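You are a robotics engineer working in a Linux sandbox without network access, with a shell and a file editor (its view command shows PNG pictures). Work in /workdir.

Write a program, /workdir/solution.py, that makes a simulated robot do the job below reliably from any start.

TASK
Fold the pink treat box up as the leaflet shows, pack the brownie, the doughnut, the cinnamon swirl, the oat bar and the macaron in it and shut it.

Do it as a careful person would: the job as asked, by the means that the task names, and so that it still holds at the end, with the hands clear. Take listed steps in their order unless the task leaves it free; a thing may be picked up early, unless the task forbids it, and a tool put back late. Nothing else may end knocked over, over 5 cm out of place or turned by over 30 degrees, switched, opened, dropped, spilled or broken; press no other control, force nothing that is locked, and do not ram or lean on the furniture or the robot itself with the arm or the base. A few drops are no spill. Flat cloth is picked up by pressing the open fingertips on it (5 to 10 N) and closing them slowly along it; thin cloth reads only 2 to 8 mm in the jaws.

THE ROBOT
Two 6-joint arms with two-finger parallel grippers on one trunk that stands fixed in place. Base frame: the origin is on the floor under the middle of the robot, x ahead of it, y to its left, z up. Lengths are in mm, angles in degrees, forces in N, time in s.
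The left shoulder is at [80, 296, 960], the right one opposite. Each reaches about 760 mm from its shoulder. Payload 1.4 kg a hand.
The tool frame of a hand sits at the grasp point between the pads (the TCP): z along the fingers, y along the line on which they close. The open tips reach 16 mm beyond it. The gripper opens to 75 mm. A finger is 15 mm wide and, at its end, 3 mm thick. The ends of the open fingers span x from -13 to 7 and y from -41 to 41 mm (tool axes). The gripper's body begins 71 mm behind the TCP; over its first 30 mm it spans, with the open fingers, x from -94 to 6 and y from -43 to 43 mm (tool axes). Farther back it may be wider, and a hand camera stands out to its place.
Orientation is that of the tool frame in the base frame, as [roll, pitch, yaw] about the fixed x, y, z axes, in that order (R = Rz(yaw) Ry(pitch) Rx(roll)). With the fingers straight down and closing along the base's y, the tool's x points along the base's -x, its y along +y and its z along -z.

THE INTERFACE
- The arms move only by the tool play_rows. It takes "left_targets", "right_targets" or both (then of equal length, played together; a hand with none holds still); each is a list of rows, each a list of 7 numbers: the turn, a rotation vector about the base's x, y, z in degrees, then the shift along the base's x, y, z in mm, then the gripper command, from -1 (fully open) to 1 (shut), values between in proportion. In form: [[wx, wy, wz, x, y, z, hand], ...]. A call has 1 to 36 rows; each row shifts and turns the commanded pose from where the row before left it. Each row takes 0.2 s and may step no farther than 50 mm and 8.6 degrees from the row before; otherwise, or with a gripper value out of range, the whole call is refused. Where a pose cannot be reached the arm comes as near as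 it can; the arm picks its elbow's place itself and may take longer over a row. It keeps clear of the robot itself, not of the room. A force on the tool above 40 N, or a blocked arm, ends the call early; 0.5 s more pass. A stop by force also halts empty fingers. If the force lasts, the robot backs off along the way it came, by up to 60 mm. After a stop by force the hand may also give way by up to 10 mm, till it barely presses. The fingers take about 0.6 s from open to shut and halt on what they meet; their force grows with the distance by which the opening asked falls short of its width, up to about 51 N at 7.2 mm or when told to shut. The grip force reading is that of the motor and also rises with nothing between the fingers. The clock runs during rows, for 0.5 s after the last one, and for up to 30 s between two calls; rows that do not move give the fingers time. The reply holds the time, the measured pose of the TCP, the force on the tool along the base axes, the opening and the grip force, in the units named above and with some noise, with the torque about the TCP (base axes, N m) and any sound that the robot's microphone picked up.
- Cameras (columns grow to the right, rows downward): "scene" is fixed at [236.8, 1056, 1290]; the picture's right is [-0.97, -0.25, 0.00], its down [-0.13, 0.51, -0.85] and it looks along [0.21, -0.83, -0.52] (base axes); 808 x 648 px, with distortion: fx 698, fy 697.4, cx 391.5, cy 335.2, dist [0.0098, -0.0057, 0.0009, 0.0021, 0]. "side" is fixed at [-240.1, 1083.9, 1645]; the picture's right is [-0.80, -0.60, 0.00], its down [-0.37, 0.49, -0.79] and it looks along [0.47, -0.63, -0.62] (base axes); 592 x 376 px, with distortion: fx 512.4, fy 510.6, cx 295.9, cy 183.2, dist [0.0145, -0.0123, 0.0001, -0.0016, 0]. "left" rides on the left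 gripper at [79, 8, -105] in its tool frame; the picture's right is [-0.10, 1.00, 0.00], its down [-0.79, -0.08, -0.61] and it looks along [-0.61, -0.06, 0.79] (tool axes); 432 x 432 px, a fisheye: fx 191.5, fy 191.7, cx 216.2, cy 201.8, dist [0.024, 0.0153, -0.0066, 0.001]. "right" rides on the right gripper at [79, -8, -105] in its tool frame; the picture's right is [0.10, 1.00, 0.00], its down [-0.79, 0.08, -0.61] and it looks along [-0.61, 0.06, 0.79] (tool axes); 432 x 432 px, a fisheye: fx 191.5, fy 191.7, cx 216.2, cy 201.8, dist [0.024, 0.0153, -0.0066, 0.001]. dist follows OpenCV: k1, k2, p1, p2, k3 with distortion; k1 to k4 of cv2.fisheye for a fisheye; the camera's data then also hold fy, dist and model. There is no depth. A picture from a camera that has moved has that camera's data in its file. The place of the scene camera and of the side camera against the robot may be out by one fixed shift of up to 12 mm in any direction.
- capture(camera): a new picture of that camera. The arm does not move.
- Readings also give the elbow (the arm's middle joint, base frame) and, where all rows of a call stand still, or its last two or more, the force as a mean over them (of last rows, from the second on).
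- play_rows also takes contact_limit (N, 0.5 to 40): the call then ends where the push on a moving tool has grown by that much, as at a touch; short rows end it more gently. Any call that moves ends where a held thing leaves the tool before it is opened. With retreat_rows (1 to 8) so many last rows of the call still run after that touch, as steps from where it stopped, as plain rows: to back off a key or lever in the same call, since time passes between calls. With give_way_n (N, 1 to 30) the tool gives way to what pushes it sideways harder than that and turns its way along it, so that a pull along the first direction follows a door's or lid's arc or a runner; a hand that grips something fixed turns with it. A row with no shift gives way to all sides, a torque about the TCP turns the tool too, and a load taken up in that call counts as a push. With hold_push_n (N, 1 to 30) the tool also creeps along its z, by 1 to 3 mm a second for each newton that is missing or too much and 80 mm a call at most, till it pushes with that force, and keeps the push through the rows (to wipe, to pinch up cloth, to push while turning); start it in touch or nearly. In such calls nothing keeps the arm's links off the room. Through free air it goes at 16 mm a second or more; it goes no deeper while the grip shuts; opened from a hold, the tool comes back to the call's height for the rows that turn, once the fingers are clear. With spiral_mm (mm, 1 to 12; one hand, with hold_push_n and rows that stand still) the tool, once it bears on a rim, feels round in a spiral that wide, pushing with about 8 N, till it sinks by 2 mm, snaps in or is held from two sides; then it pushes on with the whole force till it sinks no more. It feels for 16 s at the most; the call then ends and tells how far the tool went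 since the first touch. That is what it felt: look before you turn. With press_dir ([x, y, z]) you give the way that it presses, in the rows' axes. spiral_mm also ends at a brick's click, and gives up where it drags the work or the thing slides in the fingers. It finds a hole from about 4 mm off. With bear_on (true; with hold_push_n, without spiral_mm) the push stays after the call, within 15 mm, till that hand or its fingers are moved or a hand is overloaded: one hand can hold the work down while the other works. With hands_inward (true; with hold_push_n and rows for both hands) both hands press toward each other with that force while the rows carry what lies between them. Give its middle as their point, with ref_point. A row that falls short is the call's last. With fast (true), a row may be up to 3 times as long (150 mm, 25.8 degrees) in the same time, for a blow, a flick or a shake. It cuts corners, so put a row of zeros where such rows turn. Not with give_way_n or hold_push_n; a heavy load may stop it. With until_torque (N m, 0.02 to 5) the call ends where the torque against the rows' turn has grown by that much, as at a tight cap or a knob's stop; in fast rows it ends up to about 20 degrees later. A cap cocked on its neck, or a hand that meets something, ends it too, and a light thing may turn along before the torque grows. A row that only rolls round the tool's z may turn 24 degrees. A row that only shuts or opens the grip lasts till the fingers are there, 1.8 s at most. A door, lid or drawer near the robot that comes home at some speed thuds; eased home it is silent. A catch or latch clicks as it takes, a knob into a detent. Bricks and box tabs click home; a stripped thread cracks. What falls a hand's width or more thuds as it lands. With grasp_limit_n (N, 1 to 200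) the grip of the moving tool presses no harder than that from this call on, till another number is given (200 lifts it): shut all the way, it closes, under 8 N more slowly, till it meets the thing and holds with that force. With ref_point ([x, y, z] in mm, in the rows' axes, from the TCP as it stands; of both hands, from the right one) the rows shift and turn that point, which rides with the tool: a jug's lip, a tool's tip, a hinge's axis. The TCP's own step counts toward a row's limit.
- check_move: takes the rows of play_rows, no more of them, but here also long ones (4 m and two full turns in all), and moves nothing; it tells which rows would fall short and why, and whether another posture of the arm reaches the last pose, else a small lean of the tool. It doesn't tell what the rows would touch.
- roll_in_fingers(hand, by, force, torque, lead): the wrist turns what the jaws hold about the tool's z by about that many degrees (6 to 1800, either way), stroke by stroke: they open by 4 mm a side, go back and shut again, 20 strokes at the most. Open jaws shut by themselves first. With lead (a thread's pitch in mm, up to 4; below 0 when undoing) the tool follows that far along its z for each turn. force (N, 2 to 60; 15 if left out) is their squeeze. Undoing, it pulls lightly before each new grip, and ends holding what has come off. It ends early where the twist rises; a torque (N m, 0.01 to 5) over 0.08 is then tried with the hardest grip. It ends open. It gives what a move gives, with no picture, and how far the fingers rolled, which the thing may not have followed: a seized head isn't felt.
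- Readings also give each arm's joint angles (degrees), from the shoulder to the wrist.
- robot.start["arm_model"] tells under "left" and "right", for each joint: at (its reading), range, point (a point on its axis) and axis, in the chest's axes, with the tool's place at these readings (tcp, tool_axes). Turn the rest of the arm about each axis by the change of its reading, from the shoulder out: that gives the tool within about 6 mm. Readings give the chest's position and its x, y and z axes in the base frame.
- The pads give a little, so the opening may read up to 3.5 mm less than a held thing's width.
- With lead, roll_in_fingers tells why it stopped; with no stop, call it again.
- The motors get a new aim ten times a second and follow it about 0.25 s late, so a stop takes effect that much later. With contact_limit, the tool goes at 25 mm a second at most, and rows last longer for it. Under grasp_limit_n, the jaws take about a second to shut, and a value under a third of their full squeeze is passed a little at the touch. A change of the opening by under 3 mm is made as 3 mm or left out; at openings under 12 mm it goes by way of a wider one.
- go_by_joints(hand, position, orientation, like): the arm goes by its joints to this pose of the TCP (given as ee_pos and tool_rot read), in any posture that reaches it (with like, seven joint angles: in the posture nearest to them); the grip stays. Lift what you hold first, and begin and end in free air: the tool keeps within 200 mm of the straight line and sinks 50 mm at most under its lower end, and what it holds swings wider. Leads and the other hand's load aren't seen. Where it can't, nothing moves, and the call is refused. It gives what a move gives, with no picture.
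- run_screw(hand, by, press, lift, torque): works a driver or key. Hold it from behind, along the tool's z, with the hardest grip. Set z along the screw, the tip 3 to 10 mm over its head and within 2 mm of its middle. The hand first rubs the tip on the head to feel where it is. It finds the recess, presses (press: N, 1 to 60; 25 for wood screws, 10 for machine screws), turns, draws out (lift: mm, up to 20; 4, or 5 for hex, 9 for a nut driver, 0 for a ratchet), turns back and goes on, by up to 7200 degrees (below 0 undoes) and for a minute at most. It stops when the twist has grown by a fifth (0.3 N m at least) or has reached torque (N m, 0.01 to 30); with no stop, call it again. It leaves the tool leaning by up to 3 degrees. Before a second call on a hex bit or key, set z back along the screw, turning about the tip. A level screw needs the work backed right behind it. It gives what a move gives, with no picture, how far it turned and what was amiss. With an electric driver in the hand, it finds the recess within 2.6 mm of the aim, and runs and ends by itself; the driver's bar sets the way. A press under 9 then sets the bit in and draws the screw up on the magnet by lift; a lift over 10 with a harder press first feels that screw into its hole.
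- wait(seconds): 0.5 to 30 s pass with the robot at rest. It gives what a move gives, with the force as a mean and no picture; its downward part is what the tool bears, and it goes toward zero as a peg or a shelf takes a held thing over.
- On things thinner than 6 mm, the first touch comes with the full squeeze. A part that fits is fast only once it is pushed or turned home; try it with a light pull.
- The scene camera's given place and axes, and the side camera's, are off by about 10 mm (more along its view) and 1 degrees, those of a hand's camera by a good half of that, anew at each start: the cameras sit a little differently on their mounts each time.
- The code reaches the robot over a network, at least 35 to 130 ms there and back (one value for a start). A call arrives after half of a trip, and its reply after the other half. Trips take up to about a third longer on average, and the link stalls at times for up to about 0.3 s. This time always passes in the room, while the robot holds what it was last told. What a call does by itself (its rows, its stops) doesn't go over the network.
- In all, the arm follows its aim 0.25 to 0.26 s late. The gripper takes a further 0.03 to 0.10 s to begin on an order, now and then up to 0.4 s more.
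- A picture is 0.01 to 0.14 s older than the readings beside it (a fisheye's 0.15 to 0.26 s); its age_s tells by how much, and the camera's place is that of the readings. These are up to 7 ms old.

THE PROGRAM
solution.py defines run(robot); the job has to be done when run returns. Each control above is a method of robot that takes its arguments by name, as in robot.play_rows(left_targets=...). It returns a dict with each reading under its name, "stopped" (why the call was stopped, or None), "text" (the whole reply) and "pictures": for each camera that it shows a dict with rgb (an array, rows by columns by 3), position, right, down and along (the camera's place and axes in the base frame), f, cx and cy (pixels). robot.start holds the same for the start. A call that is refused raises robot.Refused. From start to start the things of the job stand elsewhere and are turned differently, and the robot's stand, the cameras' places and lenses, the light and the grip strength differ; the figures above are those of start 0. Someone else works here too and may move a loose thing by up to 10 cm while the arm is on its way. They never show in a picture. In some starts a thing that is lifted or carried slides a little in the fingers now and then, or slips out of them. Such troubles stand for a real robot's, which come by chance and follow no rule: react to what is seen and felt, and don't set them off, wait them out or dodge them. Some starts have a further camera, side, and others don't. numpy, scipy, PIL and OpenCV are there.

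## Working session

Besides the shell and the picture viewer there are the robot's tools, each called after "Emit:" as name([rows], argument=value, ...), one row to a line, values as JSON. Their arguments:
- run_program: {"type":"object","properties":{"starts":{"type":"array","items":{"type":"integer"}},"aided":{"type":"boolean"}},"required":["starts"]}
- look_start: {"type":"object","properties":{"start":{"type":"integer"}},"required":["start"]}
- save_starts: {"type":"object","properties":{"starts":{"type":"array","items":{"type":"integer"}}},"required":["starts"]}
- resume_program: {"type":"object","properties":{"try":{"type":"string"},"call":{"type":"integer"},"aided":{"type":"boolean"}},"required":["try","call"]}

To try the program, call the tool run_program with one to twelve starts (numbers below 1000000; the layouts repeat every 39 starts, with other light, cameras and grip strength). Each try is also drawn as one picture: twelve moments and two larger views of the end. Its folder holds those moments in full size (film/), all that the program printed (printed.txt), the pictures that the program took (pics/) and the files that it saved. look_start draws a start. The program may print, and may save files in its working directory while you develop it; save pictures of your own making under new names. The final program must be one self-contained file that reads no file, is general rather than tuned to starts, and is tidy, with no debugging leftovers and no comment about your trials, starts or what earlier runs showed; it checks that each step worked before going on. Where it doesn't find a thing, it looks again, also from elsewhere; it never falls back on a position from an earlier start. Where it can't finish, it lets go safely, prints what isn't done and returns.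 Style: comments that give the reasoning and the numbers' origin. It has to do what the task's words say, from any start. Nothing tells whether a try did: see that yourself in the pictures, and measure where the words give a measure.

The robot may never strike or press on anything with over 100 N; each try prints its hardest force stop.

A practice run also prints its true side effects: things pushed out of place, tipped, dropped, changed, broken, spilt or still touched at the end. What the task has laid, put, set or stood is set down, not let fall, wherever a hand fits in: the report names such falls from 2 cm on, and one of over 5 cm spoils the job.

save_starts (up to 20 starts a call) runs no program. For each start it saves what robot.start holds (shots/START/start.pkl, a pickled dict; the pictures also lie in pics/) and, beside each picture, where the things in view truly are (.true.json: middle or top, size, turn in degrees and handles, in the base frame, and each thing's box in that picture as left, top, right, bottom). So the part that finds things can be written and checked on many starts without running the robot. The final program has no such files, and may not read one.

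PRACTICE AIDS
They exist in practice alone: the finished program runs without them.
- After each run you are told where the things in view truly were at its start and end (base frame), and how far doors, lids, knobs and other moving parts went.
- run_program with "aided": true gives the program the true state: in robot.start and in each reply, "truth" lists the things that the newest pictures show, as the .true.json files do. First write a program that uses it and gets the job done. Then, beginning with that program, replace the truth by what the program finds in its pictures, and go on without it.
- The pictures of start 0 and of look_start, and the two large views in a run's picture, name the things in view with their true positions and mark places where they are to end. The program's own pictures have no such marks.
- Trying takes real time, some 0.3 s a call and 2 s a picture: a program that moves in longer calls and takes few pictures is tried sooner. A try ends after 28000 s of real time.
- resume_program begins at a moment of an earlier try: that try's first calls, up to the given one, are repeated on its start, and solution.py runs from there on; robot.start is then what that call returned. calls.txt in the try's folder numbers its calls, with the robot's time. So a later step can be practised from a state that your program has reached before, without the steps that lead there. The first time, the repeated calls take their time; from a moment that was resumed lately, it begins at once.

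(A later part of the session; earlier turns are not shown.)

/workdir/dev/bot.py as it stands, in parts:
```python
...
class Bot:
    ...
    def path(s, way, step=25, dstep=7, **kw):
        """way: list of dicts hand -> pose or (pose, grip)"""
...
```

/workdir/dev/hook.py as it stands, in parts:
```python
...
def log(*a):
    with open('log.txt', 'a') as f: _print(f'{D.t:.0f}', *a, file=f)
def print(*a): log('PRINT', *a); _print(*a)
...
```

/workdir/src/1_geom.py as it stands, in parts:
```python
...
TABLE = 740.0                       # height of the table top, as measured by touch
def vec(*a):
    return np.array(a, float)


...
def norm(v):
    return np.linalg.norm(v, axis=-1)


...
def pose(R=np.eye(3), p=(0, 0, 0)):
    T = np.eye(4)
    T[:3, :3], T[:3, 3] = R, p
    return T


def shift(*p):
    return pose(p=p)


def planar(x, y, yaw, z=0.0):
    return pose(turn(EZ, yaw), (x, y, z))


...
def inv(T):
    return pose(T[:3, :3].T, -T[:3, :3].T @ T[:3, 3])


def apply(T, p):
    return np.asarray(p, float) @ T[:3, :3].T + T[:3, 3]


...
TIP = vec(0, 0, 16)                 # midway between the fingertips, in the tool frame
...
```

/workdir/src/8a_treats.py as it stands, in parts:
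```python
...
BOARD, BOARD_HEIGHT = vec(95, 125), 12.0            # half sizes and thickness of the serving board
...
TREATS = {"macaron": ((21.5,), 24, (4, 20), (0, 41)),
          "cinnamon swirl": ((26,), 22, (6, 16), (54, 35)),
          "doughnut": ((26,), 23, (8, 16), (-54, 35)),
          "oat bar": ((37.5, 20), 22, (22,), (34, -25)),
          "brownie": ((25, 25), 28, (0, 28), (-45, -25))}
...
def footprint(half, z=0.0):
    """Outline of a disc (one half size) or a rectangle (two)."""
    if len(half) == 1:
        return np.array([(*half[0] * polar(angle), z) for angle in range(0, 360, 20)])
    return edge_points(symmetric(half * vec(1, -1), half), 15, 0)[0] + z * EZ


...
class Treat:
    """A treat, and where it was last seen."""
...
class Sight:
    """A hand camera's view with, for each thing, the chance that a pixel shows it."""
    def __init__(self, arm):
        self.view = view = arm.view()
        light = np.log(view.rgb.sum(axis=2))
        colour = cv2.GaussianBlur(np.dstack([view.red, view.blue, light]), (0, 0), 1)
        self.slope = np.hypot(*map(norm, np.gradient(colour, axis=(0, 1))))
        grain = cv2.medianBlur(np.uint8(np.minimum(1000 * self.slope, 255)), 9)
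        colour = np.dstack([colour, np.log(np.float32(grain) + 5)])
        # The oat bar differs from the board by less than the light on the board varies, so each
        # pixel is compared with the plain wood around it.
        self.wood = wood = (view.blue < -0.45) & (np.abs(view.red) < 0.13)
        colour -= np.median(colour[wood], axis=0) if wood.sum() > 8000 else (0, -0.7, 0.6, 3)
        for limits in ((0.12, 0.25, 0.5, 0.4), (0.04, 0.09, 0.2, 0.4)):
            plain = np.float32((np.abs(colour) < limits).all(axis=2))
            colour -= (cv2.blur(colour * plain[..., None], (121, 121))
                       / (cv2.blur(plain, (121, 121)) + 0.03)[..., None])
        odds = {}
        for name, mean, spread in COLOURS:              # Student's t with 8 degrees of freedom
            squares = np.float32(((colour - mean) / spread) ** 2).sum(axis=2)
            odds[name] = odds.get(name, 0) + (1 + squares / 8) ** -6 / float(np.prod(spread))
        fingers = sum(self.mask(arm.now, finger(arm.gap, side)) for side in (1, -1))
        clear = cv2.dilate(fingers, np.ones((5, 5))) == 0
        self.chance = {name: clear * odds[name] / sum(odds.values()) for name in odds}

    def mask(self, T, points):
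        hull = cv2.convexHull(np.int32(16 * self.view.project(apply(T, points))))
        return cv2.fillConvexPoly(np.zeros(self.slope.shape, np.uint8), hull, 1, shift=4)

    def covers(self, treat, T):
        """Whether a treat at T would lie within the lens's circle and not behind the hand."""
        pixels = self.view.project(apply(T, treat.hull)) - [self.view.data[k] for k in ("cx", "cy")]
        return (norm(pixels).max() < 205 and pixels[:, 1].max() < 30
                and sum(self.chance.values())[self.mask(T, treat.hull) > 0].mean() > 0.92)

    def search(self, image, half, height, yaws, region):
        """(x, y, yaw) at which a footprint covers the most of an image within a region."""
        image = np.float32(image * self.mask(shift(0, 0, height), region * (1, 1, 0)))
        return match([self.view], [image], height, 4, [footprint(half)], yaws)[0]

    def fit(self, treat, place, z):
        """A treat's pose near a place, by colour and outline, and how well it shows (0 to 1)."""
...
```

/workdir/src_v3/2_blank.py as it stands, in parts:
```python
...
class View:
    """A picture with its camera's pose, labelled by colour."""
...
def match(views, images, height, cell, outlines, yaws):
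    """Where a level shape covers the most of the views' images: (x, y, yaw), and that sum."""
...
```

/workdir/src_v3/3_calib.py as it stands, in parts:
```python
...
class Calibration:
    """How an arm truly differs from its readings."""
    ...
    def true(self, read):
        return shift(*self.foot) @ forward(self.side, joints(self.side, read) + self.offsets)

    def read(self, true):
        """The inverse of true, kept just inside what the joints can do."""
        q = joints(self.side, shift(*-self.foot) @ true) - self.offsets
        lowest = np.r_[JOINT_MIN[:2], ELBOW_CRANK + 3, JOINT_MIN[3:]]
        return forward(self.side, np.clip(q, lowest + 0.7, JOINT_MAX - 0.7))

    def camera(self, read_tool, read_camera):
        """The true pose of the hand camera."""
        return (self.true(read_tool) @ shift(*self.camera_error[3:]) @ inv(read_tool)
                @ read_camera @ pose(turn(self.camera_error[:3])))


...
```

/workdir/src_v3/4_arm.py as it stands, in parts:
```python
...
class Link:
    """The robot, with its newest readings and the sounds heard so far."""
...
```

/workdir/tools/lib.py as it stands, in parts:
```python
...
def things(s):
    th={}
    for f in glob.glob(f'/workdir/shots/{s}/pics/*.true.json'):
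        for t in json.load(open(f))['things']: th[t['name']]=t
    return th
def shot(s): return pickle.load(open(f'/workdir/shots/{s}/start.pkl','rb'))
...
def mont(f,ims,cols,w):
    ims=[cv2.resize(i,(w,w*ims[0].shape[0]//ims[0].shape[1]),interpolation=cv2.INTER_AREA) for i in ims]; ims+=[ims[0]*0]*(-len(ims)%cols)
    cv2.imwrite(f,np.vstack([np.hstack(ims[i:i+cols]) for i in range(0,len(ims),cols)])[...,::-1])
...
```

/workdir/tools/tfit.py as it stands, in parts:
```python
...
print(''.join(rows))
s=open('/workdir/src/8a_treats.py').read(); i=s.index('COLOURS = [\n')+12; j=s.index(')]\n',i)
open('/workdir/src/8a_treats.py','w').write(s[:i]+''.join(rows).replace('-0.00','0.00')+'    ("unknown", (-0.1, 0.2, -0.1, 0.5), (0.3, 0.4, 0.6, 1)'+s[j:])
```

View /workdir/out/a.png

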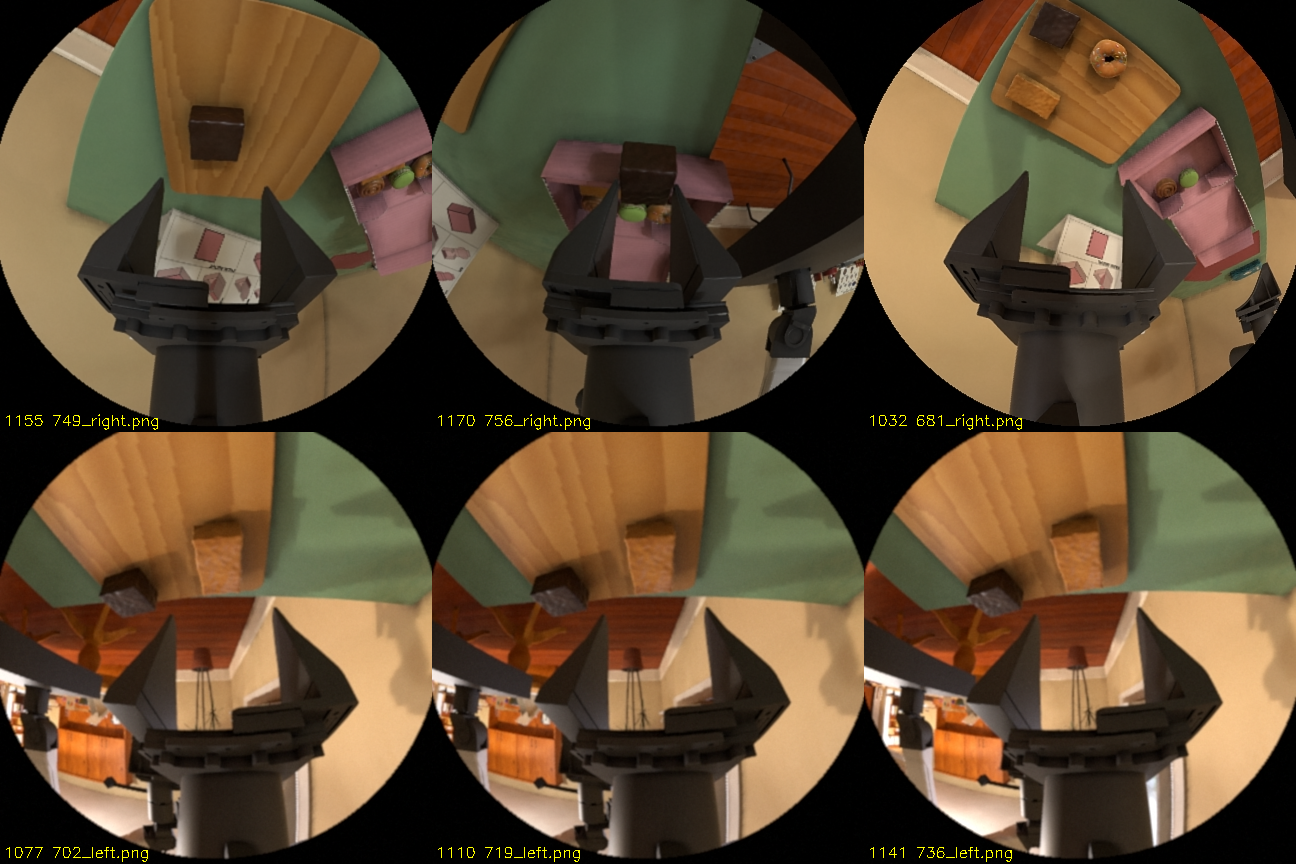

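```bash
cd /workdir; for r in runs/09[3-6]*; do echo -n "$(basename $r): "; grep -E 'm [lr] (pick\+1[67]|put\+3)' $r/log.txt | sed -E 's/.*(pick\+1.|put\+3).* g([0-9.]+\/[0-9]+).*/\1 \2/' | awk '{printf "%s%s", $2, ($1=="put+3"?" | ":" ")}'; echo; done | grep '|' | cut -c1-260
cat > tools/sights.py <<'EOF'
exec(open('/workdir/tools/lib.py').read())
import types,os
def load(run):
    d=glob.glob(f'/workdir/runs/{run}')[0]; s=int(d.split('start')[1]); calls=[l.split() for l in open(d+'/calls.txt')]
    caps=[int(l[0]) for l in calls if l[-1]=='capture']; fs=sorted(glob.glob(d+'/pics/*.png'),key=lambda f:int(f.split('/')[-1].split('_')[0])); F=dict(zip(caps[::-1],fs[::-1]))
    sts=glob.glob(d+'/state1[5-9].pkl')
    if not sts: return
    S=pickle.load(open(sorted(sts)[-1],'rb')); st=shot(s); L=Link.__new__(Link); L.readings=st; th=things(s%39)
    for l in open(d+'/log.txt'):
        if 'rake+' in l: break
        m=re.match(r'(\d+)\s+treats c(\d+) (.*)',l)
        if m and int(m[2]) in F:
            f=F[int(m[2])]; side=f.split('_')[-1][:-4]; p={**st['pictures'][side],**json.load(open(f[:-3]+'json')),'rgb':cv2.imread(f)[...,::-1].copy()}
            mount=inv(L.read(side))@View(st['pictures'][side]).pose; cal=Calibration(side,S[side][0]); v=View(p,True); read=v.pose@inv(mount)
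            names=[n for n in TREATS if any(w[0]==n[0] for w in m[3].split())]
            yield dict(run=run,t=int(m[1]),side=side,p=p,pose=cal.camera(read,v.pose),now=cal.true(read),names=names,th=th,box=S['box']['pose'],board=S['packer'][0] if S['packer'] else None)
def fake(d):
    v=View(d['p'],True); v.pose=d['pose']; return types.SimpleNamespace(view=lambda:v,now=d['now'],gap=75)
if __name__=='__main__' and sys.argv[1:]==['make']:
    D=[d for r in sorted(glob.glob('/workdir/runs/0[89]*')) if os.path.exists(r+'/log.txt') for d in load(os.path.basename(r))]
    pickle.dump(D,open('/workdir/out/sights.pkl','wb')); import collections; print(collections.Counter(d['run'] for d in D))
EOF
python3 tools/sights.py make; sed -n 1,130p src/2_blank.py | sed -n '62,130p'
```

```text
093_start1: 41.9/7 | 50.9/5 | 44.9/4 | 37.6/7 | 41.5/5 | 
094_start0: 41.5/6 | 51.6/4 | 44.1/3 | 38.3/7 | 42.0/5 | 
094_start14: 40.6/6 | 51.5/3 | 46.5/2 | 39.5/3 | 41.4/5 | 
094_start16: 49.3/8 | 44.3/4 | 42.5/4 | 41.0/6 | 38.2/6 | 
094_start18: 49.5/8 | 50.5/4 | 45.2/4 | 38.3/7 | 41.6/5 | 
094_start28: 42.2/3 | 51.5/3 | 43.4/3 | 38.1/6 | 42.5/5 | 
094_start38: 40.7/9 | 50.8/4 | 44.3/5 | 38.2/8 | 42.8/5 | 
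095_start14: 40.6/6 | 51.0/5 | 45.6/4 | 46.5/3 | 44.2/5 | 45.4/3 | 
095_start15: 40.9/8 | 51.4/4 | 44.1/5 | 
095_start18: 41.9/6 | 43.2/5 | 38.3/7 | 42.2/4 | 50.2/7 | 
095_start28: 41.2/6 | 51.5/4 | 40.9/4 | 37.8/8 | 42.5/5 | 
096_start14: 41.4/8 41.4/8 41.4/8 | 51.0/5 51.0/5 51.0/5 | 44.2/5 44.2/4 44.2/5 | 38.4/8 38.4/7 38.4/7 | 43.1/3 43.1/3 43.1/3 | 
096_start15: 41.3/7 41.3/7 41.3/7 | 51.4/4 51.4/3 51.4/3 | 43.8/5 43.8/6 43.8/5 | 
096_start17: 41.2/9 41.2/8 41.2/8 | 49.6/7 49.6/8 49.6/9 | 40.8/4 40.8/5 41.0/5 | 38.2/6 38.2/7 38.2/6 | 45.0/3 44.8/2 40.0/5 | 
096_start35: 40.8/7 40.8/6 40.8/7 | 51.0/5 51.0/6 51.0/5 | 41.5/6 41.5/5 41.5/6 | 38.4/8 38.4/8 38.4/8 | 42.5/4 42.5/4 42.5/4 | 
096_start4: 41.2/7 41.3/7 41.3/7 | 51.7/4 51.7/4 51.7/3 | 43.2/5 43.2/4 43.2/5 | 38.2/6 38.2/7 38.2/6 | 42.2/4 42.2/3 42.2/3 | 
Counter({'095_start15': 14, '096_start15': 13, '094_start18': 10, '095_start14': 10, '094_start0': 9, '093_start1': 7, '094_start14': 7, '096_start17': 7, '096_start35': 7, '094_start28': 6, '094_start38': 6, '095_start28': 6, '096_start14': 6, '096_start4': 6, '095_start18': 5, '094_start16': 4})
EDGES = {name: edge_points(panel[3], 4, 0.5) for name, panel in PANELS.items()}


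# ------------------------------------------------------------------------------- pictures

def soft_step(x):
    return 0.5 + 0.5 * np.tanh(x / 2)


def sample(image, pixels):
    pixels = np.float32(pixels if pixels.ndim == 3 else pixels[None])
    return cv2.remap(image, pixels, None, cv2.INTER_LINEAR)


class View:
    """A picture with its camera's pose, labelled by colour."""

    def __init__(self, picture, food=False):
        self.data = picture
        u, _, vt = np.linalg.svd(np.column_stack([picture[k] for k in ("right", "down", "along")]))
        self.pose = pose(u @ vt, picture["position"])
        # Log colour ratios do not change with the light.  Taken relative to the card, which is
        # the one large thing near (0.42, 0), they lose the camera's colour cast as well.
        rgb = cv2.GaussianBlur(np.float32(picture["rgb"]), (0, 0), 0.7) + 2
        red, blue = np.log(rgb[..., 0] / rgb[..., 1]), np.log(rgb[..., 2] / rgb[..., 1])
        card = (red > 0.25) & (red < 0.65) & (np.abs(blue) < 0.18) & (rgb[..., 0] > 90)
        red0, blue0, light0 = ([np.median(a[card]) for a in (red, blue, rgb[..., 0])]
                               if card.sum() > 200 else (0.42, 0.0, 180.0))
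        self.rgb, self.red, self.blue = rgb / light0, red - red0, blue - blue0
        light = np.log(self.rgb.max(axis=2))
        self.pink = (soft_step((self.red + 0.2) / 0.04) * soft_step((0.4 - self.red) / 0.05)
                     * soft_step((self.blue + 0.2) / 0.04) * soft_step((light + 1.1) / 0.1))
        # The ground is the green table or the brown board and floor.  The robot is grey, so it
        # counts for neither: what it hides is unknown.  So does brown once food hides the box.
        green, brown = (-0.7 - self.red - self.blue) / 0.04, (-0.5 - self.blue) / 0.04
        ground = np.minimum(green, -brown) if food else np.maximum(green, brown)
        self.ground = soft_step(ground) * soft_step((light + 1.5) / 0.1)
        self.table = self.ground * (self.red < -0.47)
        self.evidence = self.pink - self.ground

    def project(self, points):
        """Pixels of points in the base frame."""
        x, y, z = np.moveaxis(apply(inv(self.pose), points), -1, 0)
        k = self.data["dist"]
        if self.data["model"] == "fisheye":
            r = np.hypot(x, y) + 1e-9
            t = np.minimum(np.arctan2(r, z), 1.9)
            scale = t * np.polyval([*k[3::-1], 1], t * t) / r
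            a, b = x * scale, y * scale
        else:
            x, y = x / np.maximum(z, 1), y / np.maximum(z, 1)
            r2 = np.minimum(x * x + y * y, 2)
            scale = np.polyval([k[4], k[1], k[0], 1], r2)
            a = x * scale + 2 * k[2] * x * y + k[3] * (r2 + 2 * x * x)
            b = y * scale + 2 * k[3] * x * y + k[2] * (r2 + 2 * y * y)
        return np.stack([self.data["cx"] + self.data["f"] * a,
                         self.data["cy"] + self.data["fy"] * b], -1)

    def faces(self, box, angles):
        """For each panel, the pose of the face that it turns toward the camera."""
        for name, T in panel_poses(angles).items():
            T = box @ T
            upper = (self.pose[:3, 3] - T[:3, 3]) @ T[:3, 2] > CARD / 2
            yield name, T @ shift(0, 0, CARD) if upper else T

    def silhouette(self, box, angles):
        outlines = [apply(T, CORNERS[name]) for name, T in self.faces(box, angles)]
        pixels = np.int32(16 * self.project(np.concatenate(outlines)))
        mask = np.zeros(self.pink.shape, np.uint8)
```

```bash
cd /workdir; cat > tools/ts.py <<'EOF'
exec(open('/workdir/tools/sights.py').read().split("if __name__")[0])
D=pickle.load(open('/workdir/out/sights.pkl','rb')); R={n:[] for n in TREATS}; FP={n:[] for n in TREATS}
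for i,d in enumerate(D):
    S=Sight(fake(d)); high=d['now'][2,3]>TABLE+150; th=d['th']; g=th['doughnut']; B=planar(*g['centre'][:2],g['yaw'],TABLE)@shift(55,0,0)
    for n in d['names']:
        t=Treat(n); c=vec(*th[n]['centre'][:2]); T0=planar(*c,th[n]['yaw'],752)
        if high:
            pl=S.search(S.chance[n],t.half,TABLE+25,range(0,t.symmetry,15),np.maximum(apply(d['box'],footprint((110,))),(300,-1e9,0))); T,q=S.fit(t,pl,742)
            if S.covers(t,T) and norm(T[:2,3]-c)>50: FP[n].append((round(float(q),2),i))
        elif norm(apply(d['now'],TIP)[:2]-c)>35: continue
        if not S.covers(t,T0): continue
        pl=S.search(S.chance[n],t.half,TABLE+25,range(0,t.symmetry,15),np.maximum(apply(T0,footprint((150,))),(min(c[0]-40,300),-1e9,0))); T,q=S.fit(t,pl,752)
        R[n].append((round(float(q),2),i,'H' if high else 'c',int(norm(T[:2,3]-c))))
for n in R: print(n,len(R[n]),'med',np.median([r[0] for r in R[n]]),sorted(R[n])[:5],'off',[r for r in R[n] if r[3]>25][:4],'\n    FP',sorted(FP[n])[::-1][:4])
EOF
time python3 tools/ts.py; sed -n 130,276p src/2_blank.py
```

```text
macaron 32 med 0.83 [(0.68, 33, 'H', 5), (0.69, 23, 'H', 11), (0.69, 31, 'H', 4), (0.7, 27, 'H', 4), (0.7, 73, 'H', 3)] off [(0.91, 60, 'c', 65)] 
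    FP [(0.0, 110), (0.0, 103), (0.0, 90), (0.0, 84)]
cinnamon swirl 33 med 0.5 [(0.13, 31, 'H', 84), (0.29, 28, 'c', 10), (0.33, 29, 'c', 5), (0.38, 30, 'c', 17), (0.39, 105, 'c', 6)] off [(0.13, 31, 'H', 84)] 
    FP [(0.45, 31), (0.03, 117), (0.03, 84), (0.03, 7)]
doughnut 45 med 0.64 [(0.55, 0, 'H', 2), (0.55, 3, 'c', 0), (0.57, 11, 'c', 5), (0.57, 43, 'H', 6), (0.58, 78, 'H', 7)] off [] 
    FP [(0.24, 10), (0.19, 31), (0.16, 33), (0.05, 93)]
oat bar 51 med 0.66 [(0.0, 70, 'c', 93), (0.0, 95, 'c', 76), (0.01, 72, 'c', 51), (0.05, 68, 'c', 29), (0.06, 97, 'c', 29)] off [(0.69, 16, 'H', 47), (0.66, 19, 'H', 47), (0.07, 66, 'c', 29), (0.05, 68, 'c', 29)] 
    FP [(0.0, 117), (0.0, 110), (0.0, 100), (0.0, 98)]
brownie 46 med 0.79 [(0.64, 103, 'H', 18), (0.68, 6, 'c', 2), (0.69, 36, 'c', 6), (0.7, 78, 'H', 6), (0.71, 16, 'H', 7)] off [(0.82, 14, 'c', 54)] 
    FP [(0.7, 100), (0.7, 98), (0.7, 96), (0.7, 71)]
        mask = np.zeros(self.pink.shape, np.uint8)
        for outline in np.split(pixels, np.cumsum([len(o) for o in outlines[:-1]])):
            cv2.fillPoly(mask, [outline], 1, shift=4)
        return mask

    def support(self, box, angles):
        """Pink pixels less ground pixels within the model's silhouette."""
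        mask = self.silhouette(box, angles)
        return cv2.mean(self.evidence, mask)[0] * cv2.countNonZero(mask)

    def agreement(self, box, angles):
        """1 where the model covers no ground, and all of the pink patches that it touches."""
        mask, pink = self.silhouette(box, angles) > 0, self.pink > 0.5
        patches = cv2.connectedComponents(np.uint8(pink))[1]
        touched = np.isin(patches, np.unique(patches[mask & pink]))
        return (mask & pink).sum() / (touched.sum() + (self.ground[mask] > 0.5).sum() + 300)

    def find_edges(self, pixels, normals, reach):
        """Along each normal, the offset at which pink gives way to ground, and if it does so."""
        steps = np.arange(-reach - 3, reach + 6.1, 0.5)
        lines = pixels[:, None] + steps[:, None] * normals[:, None]
        pink, ground, rgb = (sample(a, lines) for a in (self.pink, self.ground, self.rgb))
        colour = np.concatenate([0.5 * rgb, 1.5 * (rgb[..., :1] - rgb[..., 1:2])], axis=2)
        offsets = steps[6:-12]

        def beside(a, pixels_out):
            first = round(6 + 2 * pixels_out)
            return a[:, first:first + len(offsets)]

        slope = norm(beside(colour, 0.5) - beside(colour, -0.5))
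        drop = (np.minimum(beside(pink, -3), beside(pink, -2))
                - np.minimum(beside(pink, 1.5), beside(pink, 2.5))).clip(0)
        drop *= np.maximum(beside(ground, 3), beside(ground, 6))     # beyond the dark cut edge
        rows = np.arange(len(pixels))
        best = (np.sqrt(slope) * drop * np.exp(-0.5 * (offsets / reach) ** 2)).argmax(axis=1)
        found = drop[rows, best] > 0.3
        near = (best[:, None] + np.arange(-3, 4)).clip(0, len(offsets) - 1)
        weight = slope[rows[:, None], near] ** 6 + 1e-20            # centre of the steepest part
        return (offsets[near] * weight).sum(axis=1) / weight.sum(axis=1), found

    def match_outline(self, box, angles, reach):
        """Pair the model's silhouette with the picture's.

        Gives points by panel, and for each the pixel found and the normal there."""
        mask, points, targets, normals = self.silhouette(box, angles), {}, [], []
        for name, T in self.faces(box, angles):
            flat, out = EDGES[name]
            pixels = self.project(apply(T, flat))
            along = self.project(apply(T, flat + np.cross(EZ, out))) - pixels
            outward = self.project(apply(T, flat + out)) - pixels
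            normal = along[:, ::-1] * (1, -1) / (norm(along)[:, None] + 1e-9)
            normal *= np.sign((outward * normal).sum(axis=1))[:, None]
            eye = apply(inv(T), self.pose[:3, 3])
            offset, found = self.find_edges(pixels, normal, reach)
            found &= abs(eye[2]) > 0.12 * norm(flat - eye)          # not seen edge-on
            found &= sample(mask, pixels + 2 * normal)[0] + sample(mask, pixels + 4 * normal)[0] == 0
            points[name] = flat[found]
            targets.append((pixels + offset[:, None] * normal)[found])
            normals.append(normal[found])
        return points, np.concatenate(targets), np.concatenate(normals)

    def fit_outline(self, box, angles, slack, loose, reaches):
        """Fit the box's pose and its hinges to the picture, by robust Gauss-Newton steps.

        slack holds the expected errors of the pose (turn about the camera, shift) and loose
        those of the hinges.  Gives pose, angles and the number of edge points that agree."""
        eye, sigma = shift(*self.pose[:3, 3]), np.r_[slack, list(loose.values())]

        def state(x):
            bent = {name: angles[name] + d for name, d in zip(loose, x[6:])}
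            return eye @ twist(x) @ inv(eye) @ box, {**angles, **bent}

        def misses(x):
            placed = np.concatenate([apply(T, points[n]) for n, T in self.faces(*state(x))])
            return ((self.project(placed) - targets) * normals).sum(axis=1)

        x = np.zeros(len(sigma))
        for reach in reaches:
            points, targets, normals = self.match_outline(*state(x), reach)
            miss = misses(x)
            J = np.column_stack([(misses(x + 0.01 * e) - miss) / 0.01 for e in np.eye(len(x))])
            for i in range(5):
                scale = max(0.7, reach / (2 + i))
                weight = (scale + miss ** 2 / scale) ** -2
                step = -np.linalg.solve(J.T * weight @ J + np.diag(sigma ** -2),
                                        J.T @ (weight * miss) + x / sigma ** 2)
                x, miss = x + step, miss + J @ step
        return *state(x), int((np.abs(miss) < 1.5).sum())

    def track(self, box, angles, ranges):
        """Find the box, standing on the table, near where it was."""
        box, angles, _ = fit_area([self], box, angles, ranges, trust=12)
        loose = {name: 4 if name in ranges else 1 for name in PANELS
                 if name in ranges or angles[name]}
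        return self.fit_outline(box, angles, (0.3, 0.3, 3, 10, 10, 1.5), loose, (6, 4, 3))


def fit_area(views, box, angles, ranges, trust=0):
    """Slide the box, and bend hinges within their ranges, until it covers the most pink."""
    def state(x):
        bent = {name: np.clip(a, *ranges[name]) for name, a in zip(ranges, x[3:])}
        return box @ planar(*x[:3]), {**angles, **bent}

    def score(x):
        # A small cost keeps what the pictures do not show at its expected value.  Hinges that are
        # trusted cost more pixels per degree, for the leaflet's pink drawings not to mislead.
        cost = 2 * np.abs(x - start).sum() + trust * np.abs(x - start)[3:].clip(0, 25).sum()
        return sum(view.support(*state(x)) for view in views) - cost

    start = np.r_[0.0, 0, 0, [angles[name] for name in ranges]]
    steps = np.r_[16, 16, 5, [8] * len(ranges)]
    x, _ = climb(score, start, steps, 2)
    for i, (low, high) in enumerate(ranges.values(), 3):
        x = max([np.r_[x[:i], a, x[i + 1:]] for a in np.arange(low, high, 6)] + [x], key=score)
    x, best = climb(score, x, steps / 2, 3)
    return *state(x), best


def top_view(view, image, height, cell):
    """An image resampled on a level grid over the work area; rows are y, columns x."""
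    x, y = np.meshgrid(np.arange(-100, 1000, cell), np.arange(-600, 900, cell))
    return sample(image, view.project(np.stack([x, y, np.full(x.shape, height)], -1))), x, y


def match(views, images, height, cell, outlines, yaws):
    """Where a level shape covers the most of the views' images: (x, y, yaw), and that sum."""
    grids = [top_view(view, image, height, cell) for view, image in zip(views, images)]
    total, (_, x, y) = sum(grid[0] for grid in grids), grids[0]
    half, found = int(norm(np.concatenate(outlines)).max() / cell) + 1, []
    for yaw in yaws:
        shape = np.zeros((2 * half + 1, 2 * half + 1), np.float32)
        for outline in outlines:
            cells = apply(planar(0, 0, yaw), outline)[:, :2] / cell + half
            cv2.fillPoly(shape, [np.int32(cells.round())], 1)
        cover = cv2.filter2D(total, -1, shape, borderType=cv2.BORDER_CONSTANT)
        i = cover.argmax()
        found.append((vec(x.flat[i], y.flat[i], yaw), cover.flat[i] * cell ** 2))
    return max(found, key=lambda fit: fit[1])


def find_blank(views):
    """Pose of the flat blank: where its shape, at any turn, covers most pink and least ground."""
    place, cover = match(views, [view.evidence for view in views], TABLE + CARD, 6,
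                         list(CORNERS.values()), range(-180, 180, 5))
    # The blank covers 0.125 square metres; ask for a third of that.
    return fit_area(views, planar(*place, TABLE), FLAT, {})[0] if cover > 40000 else None

real	0m43.039s
user	0m41.325s
sys	0m1.156s
```

```bash
cd /workdir; cat > /tmp/q.py <<'EOF'
exec(open('/workdir/tools/sights.py').read().split("if __name__")[0])
D=pickle.load(open('/workdir/out/sights.pkl','rb'))
src=open('/workdir/src/8a_treats.py').read().replace("        odds = {}\n","        odds = {}; self.colour=colour; self.plain=plain\n"); exec(src)
ims=[]
for i in (70,95,66,100,71,28):
    d=D[i]; S=Sight(fake(d)); v=S.view; th=d['th']; g=th['doughnut']; B=planar(*g['centre'][:2],g['yaw'],752)@shift(55,0,0)
    m=S.mask(B,footprint(BOARD-20))>0; o=S.mask(planar(*th['oat bar']['centre'][:2],th['oat bar']['yaw'],752),Treat('oat bar').hull)>0
    fp=(S.mask(d['box'],footprint((110,)))>0)&(S.chance['brownie']>0.4)
    print(i,d['side'],'board raw',[round(float(np.median(a[m])),2) for a in (v.red,v.blue)],'norm',np.median(S.colour[m],0).round(2).tolist(),'oat',np.median(S.colour[o],0).round(2).tolist(),'wood',S.wood.sum(),(S.wood&m).sum(), *( [fp.sum(),np.median(S.colour[fp],0).round(2).tolist(),S.colour[fp].std(0).round(2).tolist()] if fp.sum()>100 else []))
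    ims+=[d['p']['rgb'],np.uint8(255*np.dstack([S.wood,S.plain,S.chance['brownie']]))]
mont('out/a.png',ims,4,300)
EOF
python3 /tmp/q.py | sed -E 's/([0-9]\.[0-9]{2})[0-9]+/\1/g'
```

```text
70 left board raw [-0.0, -0.65] norm [0.0, -0.0, -0.01, 0.11] oat [0.05, -0.00, 0.10, 0.89] wood 32675 22992
95 left board raw [-0.0, -0.65] norm [0.0, -0.0, -0.01, 0.11] oat [0.03, 0.0, 0.10, 0.81] wood 33184 23304
66 left board raw [-0.0, -0.65] norm [0.0, -0.0, -0.01, 0.15] oat [0.05, -0.01, 0.09, 0.87] wood 32930 22832
100 right board raw [0.01, -0.72] norm [0.0, -0.0, -0.00, 0.05] oat [0.05, -0.18, -0.01, 0.40] wood 18063 12184 1413 [0.12, 0.56, -0.63, 1.08] [0.05, 0.14, 0.15, 0.67]
71 right board raw [0.01, -0.71] norm [0.0, -0.0, -0.00, 0.05] oat [0.05, -0.17, -0.01, 0.40] wood 17691 11909 1345 [0.12, 0.56, -0.63, 0.93] [0.05, 0.14, 0.15, 0.68]
28 right board raw [0.01, -0.74] norm [-0.00, 0.00, -0.01, 0.23] oat [nan, nan, nan, nan] wood 21459 18501 511 [0.09, 0.47, -0.54, 0.93] [0.07, 0.07, 0.23, 0.82]
numpy/_core/fromnumeric.py:3860: RuntimeWarning: Mean of empty slice.
  return _methods._mean(a, axis=axis, dtype=dtype,
numpy/_core/_methods.py:136: RuntimeWarning: invalid value encountered in divide
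  ret = um.true_divide(
```

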